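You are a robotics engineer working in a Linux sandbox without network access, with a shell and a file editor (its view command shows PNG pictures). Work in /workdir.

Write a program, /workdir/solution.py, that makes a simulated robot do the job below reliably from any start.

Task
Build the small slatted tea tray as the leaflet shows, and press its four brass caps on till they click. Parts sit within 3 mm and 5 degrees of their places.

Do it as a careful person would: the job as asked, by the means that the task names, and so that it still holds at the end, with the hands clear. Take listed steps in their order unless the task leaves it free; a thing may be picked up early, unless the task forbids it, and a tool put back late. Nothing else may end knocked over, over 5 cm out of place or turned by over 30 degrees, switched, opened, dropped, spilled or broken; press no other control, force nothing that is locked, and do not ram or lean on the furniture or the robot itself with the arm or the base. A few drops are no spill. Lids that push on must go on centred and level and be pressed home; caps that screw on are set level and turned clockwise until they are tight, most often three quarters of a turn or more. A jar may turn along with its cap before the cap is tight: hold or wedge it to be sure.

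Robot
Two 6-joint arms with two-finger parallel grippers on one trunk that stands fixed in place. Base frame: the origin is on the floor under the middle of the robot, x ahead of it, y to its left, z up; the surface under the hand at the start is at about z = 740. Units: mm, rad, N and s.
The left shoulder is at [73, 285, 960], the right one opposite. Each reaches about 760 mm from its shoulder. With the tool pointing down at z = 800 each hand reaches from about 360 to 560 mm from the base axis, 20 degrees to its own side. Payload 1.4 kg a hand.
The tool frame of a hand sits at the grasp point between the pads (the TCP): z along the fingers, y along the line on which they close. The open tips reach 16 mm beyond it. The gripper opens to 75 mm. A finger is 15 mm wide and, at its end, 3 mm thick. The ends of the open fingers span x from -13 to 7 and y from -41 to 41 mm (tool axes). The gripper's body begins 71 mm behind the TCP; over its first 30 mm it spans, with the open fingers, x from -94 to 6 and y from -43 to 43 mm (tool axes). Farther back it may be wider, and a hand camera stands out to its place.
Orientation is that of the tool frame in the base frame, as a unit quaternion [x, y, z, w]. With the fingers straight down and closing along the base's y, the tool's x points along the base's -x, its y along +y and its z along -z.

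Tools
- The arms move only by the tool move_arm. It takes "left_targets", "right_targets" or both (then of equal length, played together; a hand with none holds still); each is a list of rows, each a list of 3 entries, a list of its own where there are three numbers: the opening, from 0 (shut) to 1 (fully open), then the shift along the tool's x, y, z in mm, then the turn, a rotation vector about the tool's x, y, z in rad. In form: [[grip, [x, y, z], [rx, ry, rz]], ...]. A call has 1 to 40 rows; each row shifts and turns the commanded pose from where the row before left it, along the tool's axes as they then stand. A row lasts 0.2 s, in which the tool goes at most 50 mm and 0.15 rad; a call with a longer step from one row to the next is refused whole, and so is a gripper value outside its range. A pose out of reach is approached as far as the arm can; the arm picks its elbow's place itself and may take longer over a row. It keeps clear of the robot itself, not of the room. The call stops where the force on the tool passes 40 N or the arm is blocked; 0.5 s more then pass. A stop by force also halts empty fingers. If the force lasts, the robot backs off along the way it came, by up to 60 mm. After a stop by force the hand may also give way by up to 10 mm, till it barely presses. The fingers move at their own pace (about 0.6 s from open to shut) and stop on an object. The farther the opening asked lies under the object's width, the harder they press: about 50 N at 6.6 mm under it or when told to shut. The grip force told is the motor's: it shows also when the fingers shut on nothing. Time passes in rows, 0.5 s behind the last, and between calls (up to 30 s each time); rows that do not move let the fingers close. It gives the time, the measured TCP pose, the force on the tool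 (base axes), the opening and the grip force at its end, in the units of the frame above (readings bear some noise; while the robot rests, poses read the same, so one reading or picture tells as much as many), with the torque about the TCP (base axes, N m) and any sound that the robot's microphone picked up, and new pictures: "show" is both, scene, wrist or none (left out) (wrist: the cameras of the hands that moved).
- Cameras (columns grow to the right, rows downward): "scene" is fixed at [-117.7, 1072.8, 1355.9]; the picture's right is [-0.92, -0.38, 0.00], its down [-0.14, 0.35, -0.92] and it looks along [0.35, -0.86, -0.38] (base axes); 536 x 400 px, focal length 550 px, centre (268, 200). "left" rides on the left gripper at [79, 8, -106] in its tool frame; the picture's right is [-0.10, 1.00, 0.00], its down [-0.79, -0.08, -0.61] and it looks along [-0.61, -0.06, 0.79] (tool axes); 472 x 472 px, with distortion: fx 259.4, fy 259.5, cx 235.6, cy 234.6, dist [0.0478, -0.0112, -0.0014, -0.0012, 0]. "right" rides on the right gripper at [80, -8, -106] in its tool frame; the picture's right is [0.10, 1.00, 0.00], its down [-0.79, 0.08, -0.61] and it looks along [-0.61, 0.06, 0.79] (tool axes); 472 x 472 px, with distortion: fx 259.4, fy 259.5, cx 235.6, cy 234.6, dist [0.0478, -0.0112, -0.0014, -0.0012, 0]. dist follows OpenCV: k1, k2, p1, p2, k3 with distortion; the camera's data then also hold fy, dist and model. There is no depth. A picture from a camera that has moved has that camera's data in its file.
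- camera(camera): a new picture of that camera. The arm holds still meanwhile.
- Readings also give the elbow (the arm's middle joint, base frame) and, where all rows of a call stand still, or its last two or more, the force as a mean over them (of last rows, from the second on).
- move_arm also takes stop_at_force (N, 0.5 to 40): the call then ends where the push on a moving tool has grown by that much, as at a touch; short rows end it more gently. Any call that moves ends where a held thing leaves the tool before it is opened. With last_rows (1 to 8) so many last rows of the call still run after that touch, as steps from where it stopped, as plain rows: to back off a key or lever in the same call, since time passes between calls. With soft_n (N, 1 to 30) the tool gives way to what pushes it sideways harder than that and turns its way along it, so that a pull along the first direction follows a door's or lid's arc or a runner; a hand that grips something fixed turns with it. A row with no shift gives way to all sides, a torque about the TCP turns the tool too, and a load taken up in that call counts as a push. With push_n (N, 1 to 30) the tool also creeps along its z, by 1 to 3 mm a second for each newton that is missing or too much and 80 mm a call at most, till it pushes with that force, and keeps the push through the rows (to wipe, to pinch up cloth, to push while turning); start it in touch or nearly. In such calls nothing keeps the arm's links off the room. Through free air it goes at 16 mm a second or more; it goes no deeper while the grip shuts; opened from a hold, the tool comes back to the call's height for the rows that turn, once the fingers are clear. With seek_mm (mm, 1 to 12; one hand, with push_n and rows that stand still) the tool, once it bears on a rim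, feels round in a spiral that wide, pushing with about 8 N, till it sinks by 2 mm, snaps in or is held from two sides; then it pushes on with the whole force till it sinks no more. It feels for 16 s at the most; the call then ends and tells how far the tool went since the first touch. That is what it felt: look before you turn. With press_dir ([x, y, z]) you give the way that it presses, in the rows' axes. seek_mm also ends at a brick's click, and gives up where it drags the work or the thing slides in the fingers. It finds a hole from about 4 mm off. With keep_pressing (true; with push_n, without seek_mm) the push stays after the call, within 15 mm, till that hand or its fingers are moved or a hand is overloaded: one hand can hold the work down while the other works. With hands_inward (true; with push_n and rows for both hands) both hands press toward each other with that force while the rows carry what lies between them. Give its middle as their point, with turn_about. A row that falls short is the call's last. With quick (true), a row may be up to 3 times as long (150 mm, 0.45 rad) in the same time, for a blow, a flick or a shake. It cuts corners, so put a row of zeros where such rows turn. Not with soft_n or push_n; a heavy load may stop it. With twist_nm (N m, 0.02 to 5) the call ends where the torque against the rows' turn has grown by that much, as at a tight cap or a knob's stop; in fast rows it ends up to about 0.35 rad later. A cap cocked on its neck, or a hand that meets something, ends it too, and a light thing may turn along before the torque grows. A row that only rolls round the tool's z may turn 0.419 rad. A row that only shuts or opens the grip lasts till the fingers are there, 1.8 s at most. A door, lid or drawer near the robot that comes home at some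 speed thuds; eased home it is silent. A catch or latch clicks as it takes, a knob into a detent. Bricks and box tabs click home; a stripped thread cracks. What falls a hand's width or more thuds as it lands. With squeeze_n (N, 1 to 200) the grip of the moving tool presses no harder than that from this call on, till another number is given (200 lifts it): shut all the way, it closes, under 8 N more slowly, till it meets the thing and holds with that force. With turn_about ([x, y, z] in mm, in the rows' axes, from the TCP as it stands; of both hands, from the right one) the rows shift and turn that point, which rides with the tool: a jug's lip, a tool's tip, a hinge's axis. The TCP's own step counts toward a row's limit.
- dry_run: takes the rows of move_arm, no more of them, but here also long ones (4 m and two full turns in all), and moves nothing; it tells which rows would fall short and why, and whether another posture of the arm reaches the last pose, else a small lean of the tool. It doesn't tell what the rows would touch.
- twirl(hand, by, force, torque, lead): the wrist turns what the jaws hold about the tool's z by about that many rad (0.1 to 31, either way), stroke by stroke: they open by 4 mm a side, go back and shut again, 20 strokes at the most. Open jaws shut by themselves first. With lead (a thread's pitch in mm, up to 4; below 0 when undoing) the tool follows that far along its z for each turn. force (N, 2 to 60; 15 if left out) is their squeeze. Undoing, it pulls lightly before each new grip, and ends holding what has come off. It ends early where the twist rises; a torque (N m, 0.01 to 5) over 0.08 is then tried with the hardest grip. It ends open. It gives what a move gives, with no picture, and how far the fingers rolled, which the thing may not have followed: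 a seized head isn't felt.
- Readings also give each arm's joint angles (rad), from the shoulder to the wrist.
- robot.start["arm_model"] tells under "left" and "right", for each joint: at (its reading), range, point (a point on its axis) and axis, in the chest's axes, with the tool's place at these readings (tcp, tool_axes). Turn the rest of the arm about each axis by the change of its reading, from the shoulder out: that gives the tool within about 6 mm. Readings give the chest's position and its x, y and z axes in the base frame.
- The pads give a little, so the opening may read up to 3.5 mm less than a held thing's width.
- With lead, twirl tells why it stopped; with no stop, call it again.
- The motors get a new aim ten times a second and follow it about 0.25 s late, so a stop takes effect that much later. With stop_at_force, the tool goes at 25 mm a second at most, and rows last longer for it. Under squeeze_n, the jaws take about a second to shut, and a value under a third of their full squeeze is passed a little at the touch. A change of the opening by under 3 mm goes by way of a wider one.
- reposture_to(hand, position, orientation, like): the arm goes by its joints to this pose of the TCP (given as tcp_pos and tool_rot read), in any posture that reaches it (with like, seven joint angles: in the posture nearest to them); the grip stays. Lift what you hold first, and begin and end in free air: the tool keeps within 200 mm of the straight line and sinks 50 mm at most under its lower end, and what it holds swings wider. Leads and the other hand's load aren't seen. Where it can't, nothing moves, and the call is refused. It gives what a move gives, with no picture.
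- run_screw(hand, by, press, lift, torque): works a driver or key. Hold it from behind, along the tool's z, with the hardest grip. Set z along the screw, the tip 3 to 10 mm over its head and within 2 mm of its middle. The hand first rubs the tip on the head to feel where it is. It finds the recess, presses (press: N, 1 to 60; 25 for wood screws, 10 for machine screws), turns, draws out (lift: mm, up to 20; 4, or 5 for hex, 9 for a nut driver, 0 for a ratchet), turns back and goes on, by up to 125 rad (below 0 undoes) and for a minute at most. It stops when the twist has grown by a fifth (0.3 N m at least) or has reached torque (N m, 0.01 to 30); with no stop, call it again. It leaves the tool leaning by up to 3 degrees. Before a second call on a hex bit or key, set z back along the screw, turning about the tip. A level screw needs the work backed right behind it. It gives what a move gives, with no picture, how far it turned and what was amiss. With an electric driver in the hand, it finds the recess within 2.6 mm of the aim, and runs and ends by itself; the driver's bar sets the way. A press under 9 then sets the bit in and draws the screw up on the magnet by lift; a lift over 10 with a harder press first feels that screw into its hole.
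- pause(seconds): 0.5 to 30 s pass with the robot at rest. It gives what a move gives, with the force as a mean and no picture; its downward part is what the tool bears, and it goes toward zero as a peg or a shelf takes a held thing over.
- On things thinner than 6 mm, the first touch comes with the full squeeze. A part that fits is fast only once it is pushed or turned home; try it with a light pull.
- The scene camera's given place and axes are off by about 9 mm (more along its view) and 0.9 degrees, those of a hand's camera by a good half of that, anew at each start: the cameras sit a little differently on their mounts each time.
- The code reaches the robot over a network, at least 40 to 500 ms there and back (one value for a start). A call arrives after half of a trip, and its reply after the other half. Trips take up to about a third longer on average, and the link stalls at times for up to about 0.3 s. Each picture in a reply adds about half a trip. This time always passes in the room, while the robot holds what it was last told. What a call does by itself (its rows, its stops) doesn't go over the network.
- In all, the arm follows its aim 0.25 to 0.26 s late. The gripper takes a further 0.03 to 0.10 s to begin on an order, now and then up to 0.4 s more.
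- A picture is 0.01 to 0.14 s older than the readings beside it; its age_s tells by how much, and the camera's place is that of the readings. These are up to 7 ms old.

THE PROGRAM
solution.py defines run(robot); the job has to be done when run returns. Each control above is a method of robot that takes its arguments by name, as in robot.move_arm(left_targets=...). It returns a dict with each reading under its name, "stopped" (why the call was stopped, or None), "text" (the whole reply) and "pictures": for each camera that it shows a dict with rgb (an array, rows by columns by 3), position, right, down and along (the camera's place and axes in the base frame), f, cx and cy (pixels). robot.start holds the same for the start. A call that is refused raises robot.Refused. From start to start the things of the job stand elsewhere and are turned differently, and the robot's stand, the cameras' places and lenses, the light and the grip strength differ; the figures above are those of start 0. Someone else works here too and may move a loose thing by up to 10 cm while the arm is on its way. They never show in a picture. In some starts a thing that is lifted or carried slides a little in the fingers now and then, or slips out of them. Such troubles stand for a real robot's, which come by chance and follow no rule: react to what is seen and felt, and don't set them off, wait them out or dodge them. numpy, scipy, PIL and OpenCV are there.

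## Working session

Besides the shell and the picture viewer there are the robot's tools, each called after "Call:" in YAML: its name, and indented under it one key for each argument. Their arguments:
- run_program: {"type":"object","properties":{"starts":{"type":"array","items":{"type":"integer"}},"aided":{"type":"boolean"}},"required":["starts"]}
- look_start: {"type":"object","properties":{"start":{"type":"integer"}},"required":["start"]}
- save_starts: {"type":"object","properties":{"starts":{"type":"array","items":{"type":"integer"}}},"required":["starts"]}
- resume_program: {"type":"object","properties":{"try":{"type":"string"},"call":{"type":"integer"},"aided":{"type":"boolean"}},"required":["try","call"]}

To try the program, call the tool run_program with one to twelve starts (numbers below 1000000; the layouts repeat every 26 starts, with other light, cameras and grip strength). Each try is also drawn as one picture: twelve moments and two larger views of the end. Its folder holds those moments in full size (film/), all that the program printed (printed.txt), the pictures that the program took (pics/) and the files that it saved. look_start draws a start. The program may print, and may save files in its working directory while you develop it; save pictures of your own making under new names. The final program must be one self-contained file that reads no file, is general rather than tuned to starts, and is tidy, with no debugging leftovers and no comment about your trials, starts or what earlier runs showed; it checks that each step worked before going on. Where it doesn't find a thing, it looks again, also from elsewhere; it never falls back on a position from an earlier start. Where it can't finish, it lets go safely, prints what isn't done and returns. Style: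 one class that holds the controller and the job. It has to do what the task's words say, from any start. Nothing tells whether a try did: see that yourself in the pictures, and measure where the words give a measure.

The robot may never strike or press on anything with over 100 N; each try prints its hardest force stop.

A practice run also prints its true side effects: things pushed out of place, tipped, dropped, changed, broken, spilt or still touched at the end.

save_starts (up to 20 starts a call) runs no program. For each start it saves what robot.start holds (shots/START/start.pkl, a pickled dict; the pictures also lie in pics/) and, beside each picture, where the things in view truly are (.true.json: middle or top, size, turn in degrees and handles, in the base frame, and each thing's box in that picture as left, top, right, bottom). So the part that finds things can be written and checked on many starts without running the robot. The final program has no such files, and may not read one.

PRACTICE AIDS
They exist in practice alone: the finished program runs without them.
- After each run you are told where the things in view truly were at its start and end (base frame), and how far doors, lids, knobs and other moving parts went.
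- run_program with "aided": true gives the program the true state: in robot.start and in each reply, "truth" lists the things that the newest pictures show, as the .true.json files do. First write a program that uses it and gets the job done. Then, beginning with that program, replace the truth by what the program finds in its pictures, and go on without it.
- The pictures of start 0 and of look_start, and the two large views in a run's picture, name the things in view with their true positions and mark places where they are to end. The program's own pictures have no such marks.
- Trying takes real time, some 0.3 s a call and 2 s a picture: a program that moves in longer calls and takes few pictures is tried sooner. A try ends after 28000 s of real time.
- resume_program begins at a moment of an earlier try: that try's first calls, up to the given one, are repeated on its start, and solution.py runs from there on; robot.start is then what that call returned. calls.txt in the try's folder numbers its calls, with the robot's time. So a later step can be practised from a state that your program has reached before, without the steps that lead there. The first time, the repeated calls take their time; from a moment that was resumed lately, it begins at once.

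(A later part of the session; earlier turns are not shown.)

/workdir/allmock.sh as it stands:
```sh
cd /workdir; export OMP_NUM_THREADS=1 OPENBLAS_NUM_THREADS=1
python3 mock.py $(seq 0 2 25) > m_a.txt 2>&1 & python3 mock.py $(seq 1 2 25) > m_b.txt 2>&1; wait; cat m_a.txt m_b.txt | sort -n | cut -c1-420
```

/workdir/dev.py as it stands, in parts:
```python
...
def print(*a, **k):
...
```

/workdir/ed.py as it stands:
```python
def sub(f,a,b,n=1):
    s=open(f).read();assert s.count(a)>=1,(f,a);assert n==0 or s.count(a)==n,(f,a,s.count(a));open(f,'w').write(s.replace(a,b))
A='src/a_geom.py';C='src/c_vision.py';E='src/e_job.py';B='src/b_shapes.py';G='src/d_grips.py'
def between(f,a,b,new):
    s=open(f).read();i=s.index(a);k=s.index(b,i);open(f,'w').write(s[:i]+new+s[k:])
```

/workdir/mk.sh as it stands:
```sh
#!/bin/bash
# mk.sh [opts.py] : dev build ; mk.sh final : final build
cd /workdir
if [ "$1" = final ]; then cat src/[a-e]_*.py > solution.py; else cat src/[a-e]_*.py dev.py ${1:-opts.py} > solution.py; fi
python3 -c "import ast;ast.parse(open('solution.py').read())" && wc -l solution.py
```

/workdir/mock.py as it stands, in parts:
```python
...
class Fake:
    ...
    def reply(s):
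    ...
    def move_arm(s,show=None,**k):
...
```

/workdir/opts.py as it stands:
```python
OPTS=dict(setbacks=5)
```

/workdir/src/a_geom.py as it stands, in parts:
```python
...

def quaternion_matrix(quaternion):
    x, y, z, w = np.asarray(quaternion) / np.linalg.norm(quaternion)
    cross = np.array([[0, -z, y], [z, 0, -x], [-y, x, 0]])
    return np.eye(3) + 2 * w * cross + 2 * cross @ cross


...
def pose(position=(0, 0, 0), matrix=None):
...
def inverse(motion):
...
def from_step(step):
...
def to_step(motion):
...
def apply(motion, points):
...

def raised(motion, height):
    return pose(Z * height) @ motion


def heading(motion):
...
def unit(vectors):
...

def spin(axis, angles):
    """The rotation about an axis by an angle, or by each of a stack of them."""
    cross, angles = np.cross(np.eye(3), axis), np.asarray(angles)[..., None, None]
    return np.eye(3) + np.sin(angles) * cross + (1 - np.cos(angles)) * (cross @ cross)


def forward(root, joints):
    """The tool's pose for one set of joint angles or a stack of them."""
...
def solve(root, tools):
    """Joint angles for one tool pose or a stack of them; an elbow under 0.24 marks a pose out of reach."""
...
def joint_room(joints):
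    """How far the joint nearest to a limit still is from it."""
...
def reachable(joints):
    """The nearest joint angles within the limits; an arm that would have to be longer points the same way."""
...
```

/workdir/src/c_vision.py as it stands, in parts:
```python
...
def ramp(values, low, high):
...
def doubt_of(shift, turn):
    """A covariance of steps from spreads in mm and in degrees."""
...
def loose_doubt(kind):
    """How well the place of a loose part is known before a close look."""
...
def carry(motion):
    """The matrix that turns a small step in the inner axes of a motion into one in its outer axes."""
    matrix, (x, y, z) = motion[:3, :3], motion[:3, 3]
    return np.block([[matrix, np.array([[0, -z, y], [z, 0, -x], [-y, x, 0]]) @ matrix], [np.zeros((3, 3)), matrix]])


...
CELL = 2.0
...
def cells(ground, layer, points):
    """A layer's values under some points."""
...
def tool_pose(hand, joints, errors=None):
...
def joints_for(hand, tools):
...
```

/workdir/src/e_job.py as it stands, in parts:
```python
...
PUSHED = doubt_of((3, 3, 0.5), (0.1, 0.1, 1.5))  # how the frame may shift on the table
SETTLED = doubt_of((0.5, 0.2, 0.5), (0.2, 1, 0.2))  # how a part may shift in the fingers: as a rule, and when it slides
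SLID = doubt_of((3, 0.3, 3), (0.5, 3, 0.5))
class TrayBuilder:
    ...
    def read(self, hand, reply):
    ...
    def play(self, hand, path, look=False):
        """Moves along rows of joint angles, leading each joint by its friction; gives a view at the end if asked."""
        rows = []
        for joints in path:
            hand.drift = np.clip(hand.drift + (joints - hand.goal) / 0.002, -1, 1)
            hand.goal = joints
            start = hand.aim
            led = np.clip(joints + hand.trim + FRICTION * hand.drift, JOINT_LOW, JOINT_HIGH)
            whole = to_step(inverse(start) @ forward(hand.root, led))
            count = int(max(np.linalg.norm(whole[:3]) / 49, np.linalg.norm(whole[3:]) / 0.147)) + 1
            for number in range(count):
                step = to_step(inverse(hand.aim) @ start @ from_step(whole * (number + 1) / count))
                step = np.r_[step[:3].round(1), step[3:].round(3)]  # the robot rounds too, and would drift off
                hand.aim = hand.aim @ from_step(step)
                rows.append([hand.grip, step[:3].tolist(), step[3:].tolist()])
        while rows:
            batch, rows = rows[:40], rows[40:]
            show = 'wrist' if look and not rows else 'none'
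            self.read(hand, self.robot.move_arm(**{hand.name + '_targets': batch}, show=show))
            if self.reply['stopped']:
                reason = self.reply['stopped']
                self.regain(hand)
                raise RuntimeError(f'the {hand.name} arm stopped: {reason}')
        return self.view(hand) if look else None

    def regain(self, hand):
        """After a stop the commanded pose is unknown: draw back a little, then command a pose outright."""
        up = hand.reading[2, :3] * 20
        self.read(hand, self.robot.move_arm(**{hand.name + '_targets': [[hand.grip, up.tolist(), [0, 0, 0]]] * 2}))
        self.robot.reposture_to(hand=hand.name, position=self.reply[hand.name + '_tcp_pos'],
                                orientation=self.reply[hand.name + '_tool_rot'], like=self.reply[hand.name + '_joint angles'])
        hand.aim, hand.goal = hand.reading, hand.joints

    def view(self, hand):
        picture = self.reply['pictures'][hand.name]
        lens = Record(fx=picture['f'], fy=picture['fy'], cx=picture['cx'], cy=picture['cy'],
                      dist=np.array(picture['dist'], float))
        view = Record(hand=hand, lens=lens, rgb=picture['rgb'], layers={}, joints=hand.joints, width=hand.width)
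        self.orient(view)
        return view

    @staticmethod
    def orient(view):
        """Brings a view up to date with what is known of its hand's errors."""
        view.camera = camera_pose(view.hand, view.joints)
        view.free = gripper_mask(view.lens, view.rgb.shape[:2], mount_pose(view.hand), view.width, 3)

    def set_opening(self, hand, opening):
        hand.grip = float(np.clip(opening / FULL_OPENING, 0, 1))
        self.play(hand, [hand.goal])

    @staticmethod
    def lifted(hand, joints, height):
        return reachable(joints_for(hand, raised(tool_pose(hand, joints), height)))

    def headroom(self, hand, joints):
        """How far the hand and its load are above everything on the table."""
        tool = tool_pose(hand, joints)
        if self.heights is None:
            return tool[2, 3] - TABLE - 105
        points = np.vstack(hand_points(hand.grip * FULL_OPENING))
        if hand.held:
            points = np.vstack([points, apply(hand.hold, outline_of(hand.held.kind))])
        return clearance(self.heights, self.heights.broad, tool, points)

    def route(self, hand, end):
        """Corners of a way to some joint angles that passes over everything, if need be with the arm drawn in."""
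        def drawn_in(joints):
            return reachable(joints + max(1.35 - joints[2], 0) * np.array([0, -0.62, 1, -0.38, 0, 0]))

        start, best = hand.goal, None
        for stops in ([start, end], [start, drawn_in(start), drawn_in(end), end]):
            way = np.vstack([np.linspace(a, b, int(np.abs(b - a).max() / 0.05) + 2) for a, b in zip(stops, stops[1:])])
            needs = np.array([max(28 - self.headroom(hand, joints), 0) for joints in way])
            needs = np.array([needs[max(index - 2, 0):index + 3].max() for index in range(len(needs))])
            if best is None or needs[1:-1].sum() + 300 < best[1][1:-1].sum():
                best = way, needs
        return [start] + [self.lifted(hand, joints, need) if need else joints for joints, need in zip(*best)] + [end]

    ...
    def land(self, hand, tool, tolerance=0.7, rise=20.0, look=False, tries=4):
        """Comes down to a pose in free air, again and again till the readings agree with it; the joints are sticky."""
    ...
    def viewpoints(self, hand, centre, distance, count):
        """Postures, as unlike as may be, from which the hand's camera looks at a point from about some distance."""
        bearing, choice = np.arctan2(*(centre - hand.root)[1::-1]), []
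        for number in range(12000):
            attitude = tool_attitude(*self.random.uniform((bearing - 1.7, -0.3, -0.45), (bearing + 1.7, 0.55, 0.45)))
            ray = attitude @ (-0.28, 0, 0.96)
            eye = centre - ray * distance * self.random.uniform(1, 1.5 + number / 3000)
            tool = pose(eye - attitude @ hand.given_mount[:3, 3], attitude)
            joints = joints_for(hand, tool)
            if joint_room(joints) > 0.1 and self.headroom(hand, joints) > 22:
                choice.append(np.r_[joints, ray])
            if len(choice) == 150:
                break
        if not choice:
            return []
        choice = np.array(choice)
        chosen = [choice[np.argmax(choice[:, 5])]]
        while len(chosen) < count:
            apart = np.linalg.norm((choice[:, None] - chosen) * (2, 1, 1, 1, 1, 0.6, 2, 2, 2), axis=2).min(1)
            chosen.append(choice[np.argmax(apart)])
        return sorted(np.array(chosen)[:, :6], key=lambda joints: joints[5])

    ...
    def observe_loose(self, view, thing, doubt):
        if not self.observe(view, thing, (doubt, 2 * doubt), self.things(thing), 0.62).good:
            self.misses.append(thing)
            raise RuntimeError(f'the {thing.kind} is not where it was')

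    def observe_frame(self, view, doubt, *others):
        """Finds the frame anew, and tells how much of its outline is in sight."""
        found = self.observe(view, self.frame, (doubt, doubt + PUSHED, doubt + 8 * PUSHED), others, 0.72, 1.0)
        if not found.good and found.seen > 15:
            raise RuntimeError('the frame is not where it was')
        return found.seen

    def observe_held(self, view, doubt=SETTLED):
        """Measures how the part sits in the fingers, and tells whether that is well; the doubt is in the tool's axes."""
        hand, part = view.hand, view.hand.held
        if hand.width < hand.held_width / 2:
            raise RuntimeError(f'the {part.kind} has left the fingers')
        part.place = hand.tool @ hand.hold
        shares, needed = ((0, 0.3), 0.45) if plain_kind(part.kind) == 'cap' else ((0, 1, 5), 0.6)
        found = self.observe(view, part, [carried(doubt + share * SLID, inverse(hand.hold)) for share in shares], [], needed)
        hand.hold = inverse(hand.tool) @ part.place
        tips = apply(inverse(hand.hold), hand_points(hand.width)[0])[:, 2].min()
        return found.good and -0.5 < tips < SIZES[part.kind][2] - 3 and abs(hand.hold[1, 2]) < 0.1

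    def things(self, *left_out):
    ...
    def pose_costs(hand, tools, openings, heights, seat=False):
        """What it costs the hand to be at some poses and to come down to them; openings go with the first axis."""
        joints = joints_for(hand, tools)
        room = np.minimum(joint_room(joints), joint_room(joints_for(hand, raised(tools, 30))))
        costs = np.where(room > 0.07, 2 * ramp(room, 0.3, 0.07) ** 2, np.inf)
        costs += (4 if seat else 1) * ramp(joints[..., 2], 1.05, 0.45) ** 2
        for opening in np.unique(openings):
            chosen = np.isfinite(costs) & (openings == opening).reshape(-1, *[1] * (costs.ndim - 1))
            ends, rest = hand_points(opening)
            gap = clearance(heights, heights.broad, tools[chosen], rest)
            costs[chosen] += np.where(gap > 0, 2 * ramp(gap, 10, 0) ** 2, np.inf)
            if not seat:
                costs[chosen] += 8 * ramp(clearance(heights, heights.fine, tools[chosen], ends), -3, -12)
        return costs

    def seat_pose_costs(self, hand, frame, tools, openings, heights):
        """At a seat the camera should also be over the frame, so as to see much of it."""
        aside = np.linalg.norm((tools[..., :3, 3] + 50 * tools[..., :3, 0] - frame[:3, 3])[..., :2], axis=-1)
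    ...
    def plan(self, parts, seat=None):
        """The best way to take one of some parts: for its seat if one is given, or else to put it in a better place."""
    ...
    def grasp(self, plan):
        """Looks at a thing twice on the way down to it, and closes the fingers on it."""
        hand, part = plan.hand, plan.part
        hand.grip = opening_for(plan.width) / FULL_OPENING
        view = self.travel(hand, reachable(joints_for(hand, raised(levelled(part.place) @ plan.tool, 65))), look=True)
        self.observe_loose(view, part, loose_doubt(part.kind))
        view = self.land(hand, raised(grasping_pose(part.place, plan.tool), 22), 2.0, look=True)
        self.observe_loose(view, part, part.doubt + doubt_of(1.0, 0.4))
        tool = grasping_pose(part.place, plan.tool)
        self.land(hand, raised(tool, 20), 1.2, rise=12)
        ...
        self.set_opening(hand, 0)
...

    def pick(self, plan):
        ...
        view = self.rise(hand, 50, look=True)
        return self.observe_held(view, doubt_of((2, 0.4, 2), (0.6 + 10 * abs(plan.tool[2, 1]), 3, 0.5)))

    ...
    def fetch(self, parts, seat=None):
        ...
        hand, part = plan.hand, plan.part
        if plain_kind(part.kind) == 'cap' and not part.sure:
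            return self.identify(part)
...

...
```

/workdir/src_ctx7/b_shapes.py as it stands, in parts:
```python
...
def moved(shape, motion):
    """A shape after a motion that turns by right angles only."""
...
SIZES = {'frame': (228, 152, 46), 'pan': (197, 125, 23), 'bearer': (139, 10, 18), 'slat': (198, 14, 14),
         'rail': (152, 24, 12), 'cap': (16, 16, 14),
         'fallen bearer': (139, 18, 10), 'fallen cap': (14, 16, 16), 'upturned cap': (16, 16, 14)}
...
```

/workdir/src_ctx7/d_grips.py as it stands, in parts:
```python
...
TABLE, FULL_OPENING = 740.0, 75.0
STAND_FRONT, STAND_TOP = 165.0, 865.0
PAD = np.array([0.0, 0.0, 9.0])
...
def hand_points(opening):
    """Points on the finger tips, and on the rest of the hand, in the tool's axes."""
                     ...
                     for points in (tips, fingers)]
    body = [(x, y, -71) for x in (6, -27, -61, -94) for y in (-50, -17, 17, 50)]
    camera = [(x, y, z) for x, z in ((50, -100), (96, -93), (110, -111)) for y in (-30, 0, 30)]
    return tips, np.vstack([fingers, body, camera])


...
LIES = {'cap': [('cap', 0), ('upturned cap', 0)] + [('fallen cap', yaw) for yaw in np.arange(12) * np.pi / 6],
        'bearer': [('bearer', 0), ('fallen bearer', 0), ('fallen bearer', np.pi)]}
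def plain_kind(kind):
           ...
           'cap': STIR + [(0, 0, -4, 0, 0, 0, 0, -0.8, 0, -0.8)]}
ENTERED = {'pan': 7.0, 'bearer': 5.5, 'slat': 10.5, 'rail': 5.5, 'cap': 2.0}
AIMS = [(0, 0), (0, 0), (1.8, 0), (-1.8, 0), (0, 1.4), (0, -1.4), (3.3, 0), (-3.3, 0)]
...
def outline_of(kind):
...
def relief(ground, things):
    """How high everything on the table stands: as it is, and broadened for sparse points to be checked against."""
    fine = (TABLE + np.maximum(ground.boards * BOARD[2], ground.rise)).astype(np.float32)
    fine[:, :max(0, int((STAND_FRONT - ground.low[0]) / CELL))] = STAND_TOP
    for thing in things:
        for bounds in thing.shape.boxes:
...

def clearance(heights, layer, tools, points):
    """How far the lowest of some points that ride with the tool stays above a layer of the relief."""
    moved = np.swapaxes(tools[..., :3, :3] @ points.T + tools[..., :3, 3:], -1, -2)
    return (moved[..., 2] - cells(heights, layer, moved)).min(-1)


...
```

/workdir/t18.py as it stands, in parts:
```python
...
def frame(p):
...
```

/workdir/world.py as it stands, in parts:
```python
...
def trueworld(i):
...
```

```bash
cd /workdir && cat > e2.py <<'EOF'
from ed import *
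sub(A,'''def quaternion_matrix(quaternion):
    x, y, z, w = np.asarray(quaternion) / np.linalg.norm(quaternion)
    cross = np.array([[0, -z, y], [z, 0, -x], [-y, x, 0]])
    return np.eye(3) + 2 * w * cross + 2 * cross @ cross
''','''def skew(vector):
    x, y, z = vector
    return np.array([[0, -z, y], [z, 0, -x], [-y, x, 0]])


def spin(axis, angles):
    """The rotation about an axis by an angle, or by each of a stack of them."""
    cross, angles = skew(axis), np.asarray(angles)[..., None, None]
    return np.eye(3) + np.sin(angles) * cross + (1 - np.cos(angles)) * (cross @ cross)


def quaternion_matrix(quaternion):
    *axis, w = unit(np.asarray(quaternion, float))
    return np.eye(3) + 2 * w * skew(axis) + 2 * skew(axis) @ skew(axis)
''')
sub(A,'''def spin(axis, angles):
    """The rotation about an axis by an angle, or by each of a stack of them."""
    cross, angles = np.cross(np.eye(3), axis), np.asarray(angles)[..., None, None]
    return np.eye(3) + np.sin(angles) * cross + (1 - np.cos(angles)) * (cross @ cross)


''','')
sub(A,'''def raised(motion, height):''','''def riding(motions, points):
    """Where some points are under each of a stack of motions."""
    return np.swapaxes(motions[..., :3, :3] @ points.T + motions[..., :3, 3:], -1, -2)


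def raised(motion, height):''')
sub(C,'''    matrix, (x, y, z) = motion[:3, :3], motion[:3, 3]
    return np.block([[matrix, np.array([[0, -z, y], [z, 0, -x], [-y, x, 0]]) @ matrix], [np.zeros((3, 3)), matrix]])''',
'''    matrix = motion[:3, :3]
    return np.block([[matrix, skew(motion[:3, 3]) @ matrix], [np.zeros((3, 3)), matrix]])''')
# ---- 4 stand
sub(G,'STAND_FRONT, STAND_TOP = 165.0, 865.0','STAND_FRONT, STAND_HEIGHT = 165.0, 845.0')
sub(G,'''    fine[:, :max(0, int((STAND_FRONT - ground.low[0]) / CELL))] = STAND_TOP
''','')
sub(G,'''    moved = np.swapaxes(tools[..., :3, :3] @ points.T + tools[..., :3, 3:], -1, -2)
    return (moved[..., 2] - cells(heights, layer, moved)).min(-1)
''','''    points = riding(tools, points)
    return (points[..., 2] - cells(heights, layer, points)).min(-1)


def stand_gap(hand, joints, points):
    """How far some points that ride with the tool stay ahead of the plate under the arms, as it is and as it reads."""
    plain = forward(hand.root, joints)
    points = np.concatenate([riding(plain, points), riding(tool_pose(hand, joints), points)], -2)
    return (points[..., 0] - STAND_FRONT + 2 * np.maximum(np.abs(points[..., 2] - STAND_HEIGHT) - 25, 0)).min(-1)


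def resting(heights, kind, place):
    """Both ends of a part's bottom, and how far they are above where they would rest on the relief."""
    along = np.linspace(-0.48, 0.48, 24) * max(SIZES[kind][0] * (SIZES[kind][0] > 20), 2)
    points = apply(place, np.outer(along, X))
    levels = cells(heights, heights.fine, points)
    slope = (levels[12:] - levels[:12, None]) / (along[12:] - along[:12, None])
    middle = levels[12:] - slope * along[12:]
    return np.outer(along[::23], X), points[::23, 2] - middle.max() - slope.flat[middle.argmax()] * along[::23]


def settle(heights, part, eye):
    """Corrects a part that is seen just off what it lies on; a picture tells least well how far away it is."""
    ends, gaps = resting(heights, part.kind, part.place)
    if -6 < gaps.min() and gaps.max() < 3.5:
        ray, up = np.r_[unit(apply(inverse(part.place), eye)), 0, 0, 0], part.place[2, :3]
        doubt = part.doubt + 2.5 ** 2 * np.outer(ray, ray) + doubt_of(0, (0, 0.5, 0))
        matrix = np.c_[[up, up], np.cross(ends, up)]
        part.place = part.place @ from_step(-doubt @ matrix.T @ np.linalg.solve(matrix @ doubt @ matrix.T + np.eye(2), gaps))
''')
sub(G,'''    body = [(x, y, -71) for x in (6, -27, -61, -94) for y in (-50, -17, 17, 50)]
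''','''    body = [(x, y, -71) for x in (6, -27, -61, -94) for y in (-50, -17, 17, 50)]
    body += [(x, y, z) for x in (6, -94) for y in (-50, 50) for z in (-100, -130)]
''')
sub(G,"'slat': 10.5,","'slat': 10.0,")
sub(E,"SETTLED = doubt_of((0.5, 0.2, 0.5),","SETTLED = doubt_of((0.5, 0.2, 0.25),")
sub(E,"doubt_of((2, 0.4, 2), (0.6 +","doubt_of((2, 0.4, 0.9 + 3 * abs(plan.tool[2, 1])), (0.6 +")
sub(E,'''        for joints in path:
            hand.drift''','''        for joints in path:
            joints = self.off_stand(hand, joints)
            hand.drift''')
sub(E,'''            if self.reply['stopped']:
                reason = self.reply['stopped']
                self.regain(hand)''','''            reason = self.reply['stopped'] or 'out of reach' in self.reply['text'] and 'a pose was out of reach'
            if reason:
                self.regain(hand)''')
between(E,'    def regain(','    def view(','''    def regain(self, hand):
        """After a stop the commanded pose is unknown: draw back a little, then command a pose outright."""
        step = to_step(inverse(hand.tool) @ tool_pose(hand, self.off_stand(hand, self.lifted(hand, hand.joints, 35)))) / 3
        self.read(hand, self.robot.move_arm(**{hand.name + '_targets': [[hand.grip, step[:3].tolist(), step[3:].tolist()]] * 3}))
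        hand.aim, hand.goal = hand.reading, hand.joints
        self.robot.reposture_to(hand=hand.name, position=self.reply[hand.name + '_tcp_pos'],
                                orientation=self.reply[hand.name + '_tool_rot'], like=self.reply[hand.name + '_joint angles'])

''')
between(E,'    def headroom(','    def route(','''    @staticmethod
    def extent(hand):
        """Points on the hand and its load, in the tool's axes."""
        load = [apply(hand.hold, outline_of(hand.held.kind))] if hand.held else []
        return np.vstack([*hand_points(hand.held_width if hand.held else hand.grip * FULL_OPENING), *load])

    def off_stand(self, hand, joints):
        """The same posture, or else one further ahead that keeps the hand and its load off the robot's stand."""
        short = 9 - stand_gap(hand, joints, self.extent(hand))
        return reachable(joints_for(hand, pose(X * short) @ tool_pose(hand, joints))) if short > 0 else joints

    def headroom(self, hand, joints):
        """How far the hand and its load are above everything on the table."""
        tool = tool_pose(hand, joints)
        if self.heights is None:
            return tool[2, 3] - TABLE - 105
        return clearance(self.heights, self.heights.broad, tool, self.extent(hand))

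''')
sub(E,'''            needs = np.array([max(28 - self.headroom''','''            way = [self.off_stand(hand, joints) for joints in way]
            needs = np.array([max(28 - self.headroom''')
sub(E,'''            if joint_room(joints) > 0.1 and self.headroom(hand, joints) > 22:
''','''            if joint_room(joints) > 0.1 and min(self.headroom(hand, joints), stand_gap(hand, joints, self.extent(hand))) > 22:
''')
sub(E,'''    @staticmethod
    def pose_costs(hand, tools''','''    def pose_costs(self, hand, tools''')
sub(E,'''            if not seat:
                costs[chosen] += 8 * ramp(clearance(heights, heights.fine, tools[chosen], ends), -3, -12)
''','''            if not seat:
                costs[chosen] += 8 * ramp(clearance(heights, heights.fine, tools[chosen], ends), -3, -12)
            chosen &= np.isfinite(costs) & (tools[..., 0, 3] < STAND_FRONT + 190)
            gap = stand_gap(hand, joints[chosen], rest)
            costs[chosen] += np.where(gap > 9, (2 + 4 * self.troubles) * ramp(gap, 35, 9) ** 2, np.inf)
''')
# ---- 5 support
sub(E,'''            self.misses.append(thing)
            raise RuntimeError(f'the {thing.kind} is not where it was')
''','''            self.misses.append(thing)
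            raise RuntimeError(f'the {thing.kind} is not where it was')
        if thing is not self.frame:
            settle(relief(self.ground, self.things(thing)), thing, view.camera[:3, 3])
''')
# ---- 6, 7
sub(E,"return found.good and -0.5 < tips < SIZES","return found.good and (2.2 if part.kind == 'cap' else -0.5) < tips < SIZES")
sub(E,'''        if not found.good and found.seen > 15:
            raise RuntimeError('the frame is not where it was')
        return found.seen
''','''        if not found.good and found.seen > 40:
            raise RuntimeError('the frame is not where it was')
        return found.seen * found.good
''')
# ---- 8
sub(E,"        if plain_kind(part.kind) == 'cap' and not part.sure:","        if plain_kind(part.kind) in LIES and not part.sure:")
sub(E,'''        self.observe_loose(view, part, loose_doubt(part.kind))
        view = self.land(''','''        before = part.place
        self.observe_loose(view, part, loose_doubt(part.kind))
        if part.sure and np.linalg.norm((part.place - before)[:3, 3]) > 8:
            raise RuntimeError(f'the {part.kind} has been moved')
        view = self.land(''')
EOF
python3 e2.py && ./mk.sh && time bash allmock.sh
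```

```text
2061 solution.py
0 658s 283c 9cpu (14, 'cR') pR BLIND:frame27@78 bR bL sR sR sR sR sL sL rR rR cR cL cR cR |
1 735s 314c 25cpu (9, 'bL14s32') cL> cR> DRAGR[450,15]19 pR bL bL14s32 sL sL sL sL sL sL rR rR cR cL cR cR |
2 664s 281c 9cpu (16, 'sR') pR BLIND:frame27@77 bL bL sL sL sL sL sL sR rR rR cR cL cL cR |
3 669s 292c 9cpu (17, 'sR') pR bL> bR bL7s24 sR sR sR sR sR sR rR rR cR cR cR cR |
4 733s 306c 19cpu (13, 'pR') cL> DRAGR[382,13]3 pR BLIND:frame0@114 BLIND:frame23@114 BLIND:frame2@77 bL bL sL sL sL sL sL sL rR rR cL cR cL cR |
5 762s 284c 7cpu (16, 'sL') pR bL bL sL sL sL sR sR | Setback: no slat is in sight Setback: no slat is in sight Setback: no slat is in sight
6 1061s 401c 12cpu (16, 'sR') pR bL bL sR sL sL sL sL sR rL rR cL cR cR | Setback: no cap is in sight Setback: no cap is in sight Setback: no cap is in sight
7 655s 279c 13cpu (11, 'rR') pR bL bL sL sL sL sL sL sL14s40 rL rR cR cL cR cR |
8 657s 277c 9cpu (19, 'pR') pR bL bL sL sL sL sL sL sL rR rR cR cR cR cR |
9 643s 280c 11cpu (17, 'sR') pR bL bL sR sL sL sL sL sL rR rR cR cR cR cR |
10 682s 285c 10cpu (19, 'sL') pR bL bL sL sR sL sL sR sL rR rL cR cL cR cR |
11 657s 291c 10cpu (13, 'bL13s32') pR bL> bR bL13s32 sR sR sR sR sR sR rR rR cR cR cR cR |
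12 666s 279c 9cpu (16, 'cR') pR bL bL sL sR sL sL sR sR rR rR SCRAPErR cR cR cR cR |
13 688s 283c 10cpu (18, 'pR') pR BLIND:frame27@77 bL bL sL sL sL sL sL sR rL rR cL cR cR cR |
14 706s 302c 15cpu (18, 'bL') sL> DRAGL[384,31]-24 pR BLIND:frame27@78 bL bL sL sL sL sL sL sL rR rR cL cR cR cR |
15 742s 326c 29cpu (12, 'bL') cR> cR> cR> DRAGR[377,-69]2 pR bL bL sL sL sL sL sL sL rR rR cR cL cR cR |
16 683s 288c 13cpu (15, 'pR') DRAGL[397,15]4 pR BLIND:frame28@114 bLs24 bL8s32 sL sL sL sL sL sL rR rR cR cR cR cR |
17 817s 353c 35cpu (6, 'bL12>s24') cR> sL> sL> cL> DRAGL[369,-4]-6 pR bL10s32 bL12>s24 SCRAPEbL12>s24 bR sL sL sL sL sL sL rR rR cR cL cR cR13s32 |
18 741s 318c 15cpu (8, 'fRT') rL> DRAGR[403,-62]-4 pR bL bL sL sL sL sL sL sL rL rR cL cR cR fRT cR |
19 690s 283c 9cpu (17, 'sR') pR BLIND:frame27@78 bL bL sL sR sL sL sL sL rR rL cR cL cR cR |
20 719s 306c 13cpu (17, 'cR') DRAGL[438,41]3 pR BLIND:frame27@77 bL bL sL sL sL sL sL sL10s32 rR rR> rL cR cL cL cR |
21 683s 282c 12cpu (12, 'bL11s24') pR bL bL11s24 sR sR sL sL sL sL rR rR cR cR cL cR |
22 646s 279c 10cpu (14, 'sL') pR bL bL sL sL sL sL sL sL rR rR cR cL cR cR |
23 721s 304c 21cpu (17, 'pR') cL> DRAGL[448,-18]4 pR bL bR6s24 sL sL sL sL sL sL rR rR cR cL cL cR |
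24 905s 365c 14cpu (-1, 'fRT') pR BLIND:frame27@77 bL bL sL sR sL sR sL sL rR rL cR uRT fLT cL fLT cL fR5>T fRT cR |
25 650s 280c 9cpu (16, 'sL') pR bR bL sR sR sR sR sR sL rR rR cR cR cR cR |
real	3m20.387s
user	5m53.026s
sys	0m1.115s
```

```bash
cd /workdir && cat world.py lay.py; python3 - <<'EOF'
exec(open('off.py').read());exec(open('world.py').read())
for i in (5,6,7,17,24):
    w=trueworld(i);print(i,[(p.kind,p.place[:2,3].astype(int).tolist(),int(np.degrees(heading(p.place)))) for p in w.parts],w.frame.place[:2,3])
EOF
grep -n -i "slip\|dropp\|thud" runs/02[56]*/log.txt runs/02[56]*/printed.txt | cut -c1-220 | head -20
```

```text
# true worlds for offline planning; exec after off.py
def ideal_hands():
    return [Record(number=n,name=nm,side=1-2*n,root=np.array([60,300*(1-2*n),959.9]),errors=np.zeros(UNKNOWNS),held=None) for n,nm in enumerate(('left','right'))]
def true_boards(L):
    from collections import Counter
    sl=[t for t in L if 'slat' in t['name'] and 'board' not in t['name'] and abs(t['centre'][2]-755)<1 and abs(abs(t['yaw'])-90)<.6]
    y=Counter(t['centre'][1] for t in sl).most_common(1)[0][0]
    x=[x for x in 365+50*np.arange(-1,5) if sum(min(abs(t['centre'][0]-(x-150+43.1*k)) for k in range(8))<1.5 for t in sl if t['centre'][1]==y)==sum(t['centre'][1]==y for t in sl)]
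    return (x[0] if x else 415,y)
def true_things(i):
    out=[]
    for t in layout(i):
        k=t['name'].split()[-1]
        if k in SIZES: out.append(Record(kind=k,shape=SHAPES[k],place=flat_pose(*t['centre'][:2],t['centre'][2]-(33 if k=='frame' else SIZES[k][2]/2),np.radians(t['yaw'])),tilt=t['tilt'],t=t,doubt=doubt_of(1,1)))
    return out
def pan_board(i,T):
    best=None
    for x in 410+50*np.arange(-1,4):
        for y in(-260,-310,-360):
            s=0
            for t in T:
                if t.kind in('pan','rail','cap','frame'):
                    c=apply(t.place,rectangle(SIZES[t.kind][0]/2,SIZES[t.kind][1]/2,0));ins=((abs(c[:,0]-x)<160)&(abs(c[:,1]-y)<115)).mean();z=t.t['foot_top_z'][0]
                    s+=(ins>.2)==(z>745) if not t.tilt else ins>0
                    if abs(abs(t.t['yaw'])-90)<.6 and z>745 and t.t['centre'][1]==y: s+=2+(abs(t.t['centre'][0]-x-80)<1)*(t.kind=='pan')*3
            if best is None or s>best[0]: best=s,x,y
    return best[1:]
def trueworld(i):
    j=blank(ideal_hands());T=true_things(i)
    j.frame=[t for t in T if t.kind=='frame'][0];j.parts=[t for t in T if t.kind!='frame']
    shape=(len(np.arange(MAP_LOW[1],MAP_HIGH[1],CELL)),len(np.arange(MAP_LOW[0],MAP_HIGH[0],CELL)))
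    g=Record(low=np.array(MAP_LOW,float),seen=np.ones(shape,bool),rise=np.zeros(shape),other=np.zeros(shape,bool))
    g.table=covered(g,flat_pose(530,-50,0),730,1100)
    g.boards=covered(g,flat_pose(*true_boards(layout(i)),0),340,230)|covered(g,flat_pose(*pan_board(i,T),0),320,230)
    j.ground=g;j.update_heights();return j
import json,numpy as np
def layout(i):
    th={}
    for c in ['scene','left','right']:
        for t in json.load(open(f'shots/{i}/pics/000_{c}.true.json'))['things']:
            th[(t['name'],tuple(t['centre']))]=t
    return list(th.values())
if __name__=='__main__':
  for i in range(26):
    L=layout(i);f=[t for t in L if 'frame' in t['name']][0]
    def rr(t):
        c=np.array(t['centre'][:2]);o=[]
        for y in(300,-300):
            d=c-[60,y];o.append((round(np.hypot(*d)),round((t['yaw']-np.degrees(np.arctan2(d[1],d[0]))+90)%180-90)))
        return o
    s=''
    for t in L:
        r=min(rr(t))
        if t is not f and (r[0]>520 or r[0]<200): s+=f" {t['name'].split()[-1]}{[int(v) for v in t['centre']]}{r}"+(f"t{t['tilt']}" if t['tilt'] else '')
    print(i,len(L),[int(v) for v in f['centre'][:2]],int(f['yaw']),rr(f),s)
5 [('pan', [484, -387], 61), ('slat', [215, 220], -90), ('slat', [258, 220], -90), ('slat', [331, 250], 87), ('slat', [387, 220], -90), ('slat', [438, 292], -87), ('bearer', [479, 228], 92), ('rail', [239, -509], 160), ('bearer', [525, 292], -73), ('rail', [227, -370], 179), ('cap', [358, -212], 55), ('cap', [437, -110], 77), ('cap', [449, -170], 115), ('cap', [211, -143], -108)] [392.   1.]
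6 [('pan', [541, -386], 45), ('slat', [228, 292], -89), ('slat', [308, 220], -90), ('slat', [351, 220], -90), ('slat', [394, 220], -90), ('slat', [437, 220], -90), ('slat', [479, 291], -93), ('bearer', [523, 220], -90), ('rail', [331, -196], 3), ('bearer', [617, 223], -160), ('rail', [329, -310], -90), ('cap', [235, -68], -58), ('cap', [281, -369], -163), ('cap', [346, -490], -154)] [406. -33.]
7 [('pan', [506, -324], -180), ('slat', [166, 300], -90), ('slat', [271, 343], 92), ('slat', [301, 270], -90), ('slat', [344, 270], -90), ('slat', [387, 270], -90), ('slat', [430, 270], -90), ('bearer', [634, 281], -25), ('rail', [267, -218], -89), ('bearer', [495, 241], 113), ('rail', [237, 0], -33), ('cap', [296, -336], -77), ('cap', [201, -117], -79), ('cap', [262, -109], 79), ('cap', [313, -257], 25)] [425.   9.]
17 [('pan', [640, -260], -90), ('slat', [377, 105], -92), ('slat', [458, 270], -90), ('slat', [501, 270], -90), ('slat', [544, 270], -90), ('slat', [425, 81], -87), ('slat', [630, 270], -90), ('bearer', [721, 138], 98), ('rail', [483, -275], 26), ('bearer', [786, 277], -31), ('rail', [450, -455], -166), ('cap', [381, -169], 103), ('cap', [493, 33], -18), ('cap', [386, -60], -150), ('cap', [732, -95], 8)] [597.  15.]
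24 [('pan', [540, -310], -90), ('slat', [315, 220], -90), ('slat', [358, 220], -90), ('slat', [401, 220], -90), ('slat', [444, 220], -90), ('slat', [485, 202], -96), ('slat', [530, 220], -90), ('bearer', [574, 251], 92), ('rail', [433, -310], -90), ('bearer', [634, 315], 81), ('rail', [347, -75], 110), ('cap', [629, -292], -87), ('cap', [393, -442], 0), ('cap', [398, -168], -63), ('cap', [287, -328], 91)] [498. -39.]
```

```bash
cd /workdir && ./mk.sh && (for i in $(seq 1 200); do free -m | awk 'NR==2{print $3}'; sleep 15; done > mem.txt 2>&1 &) ; echo ok
```

```text
2061 solution.py
ok
```

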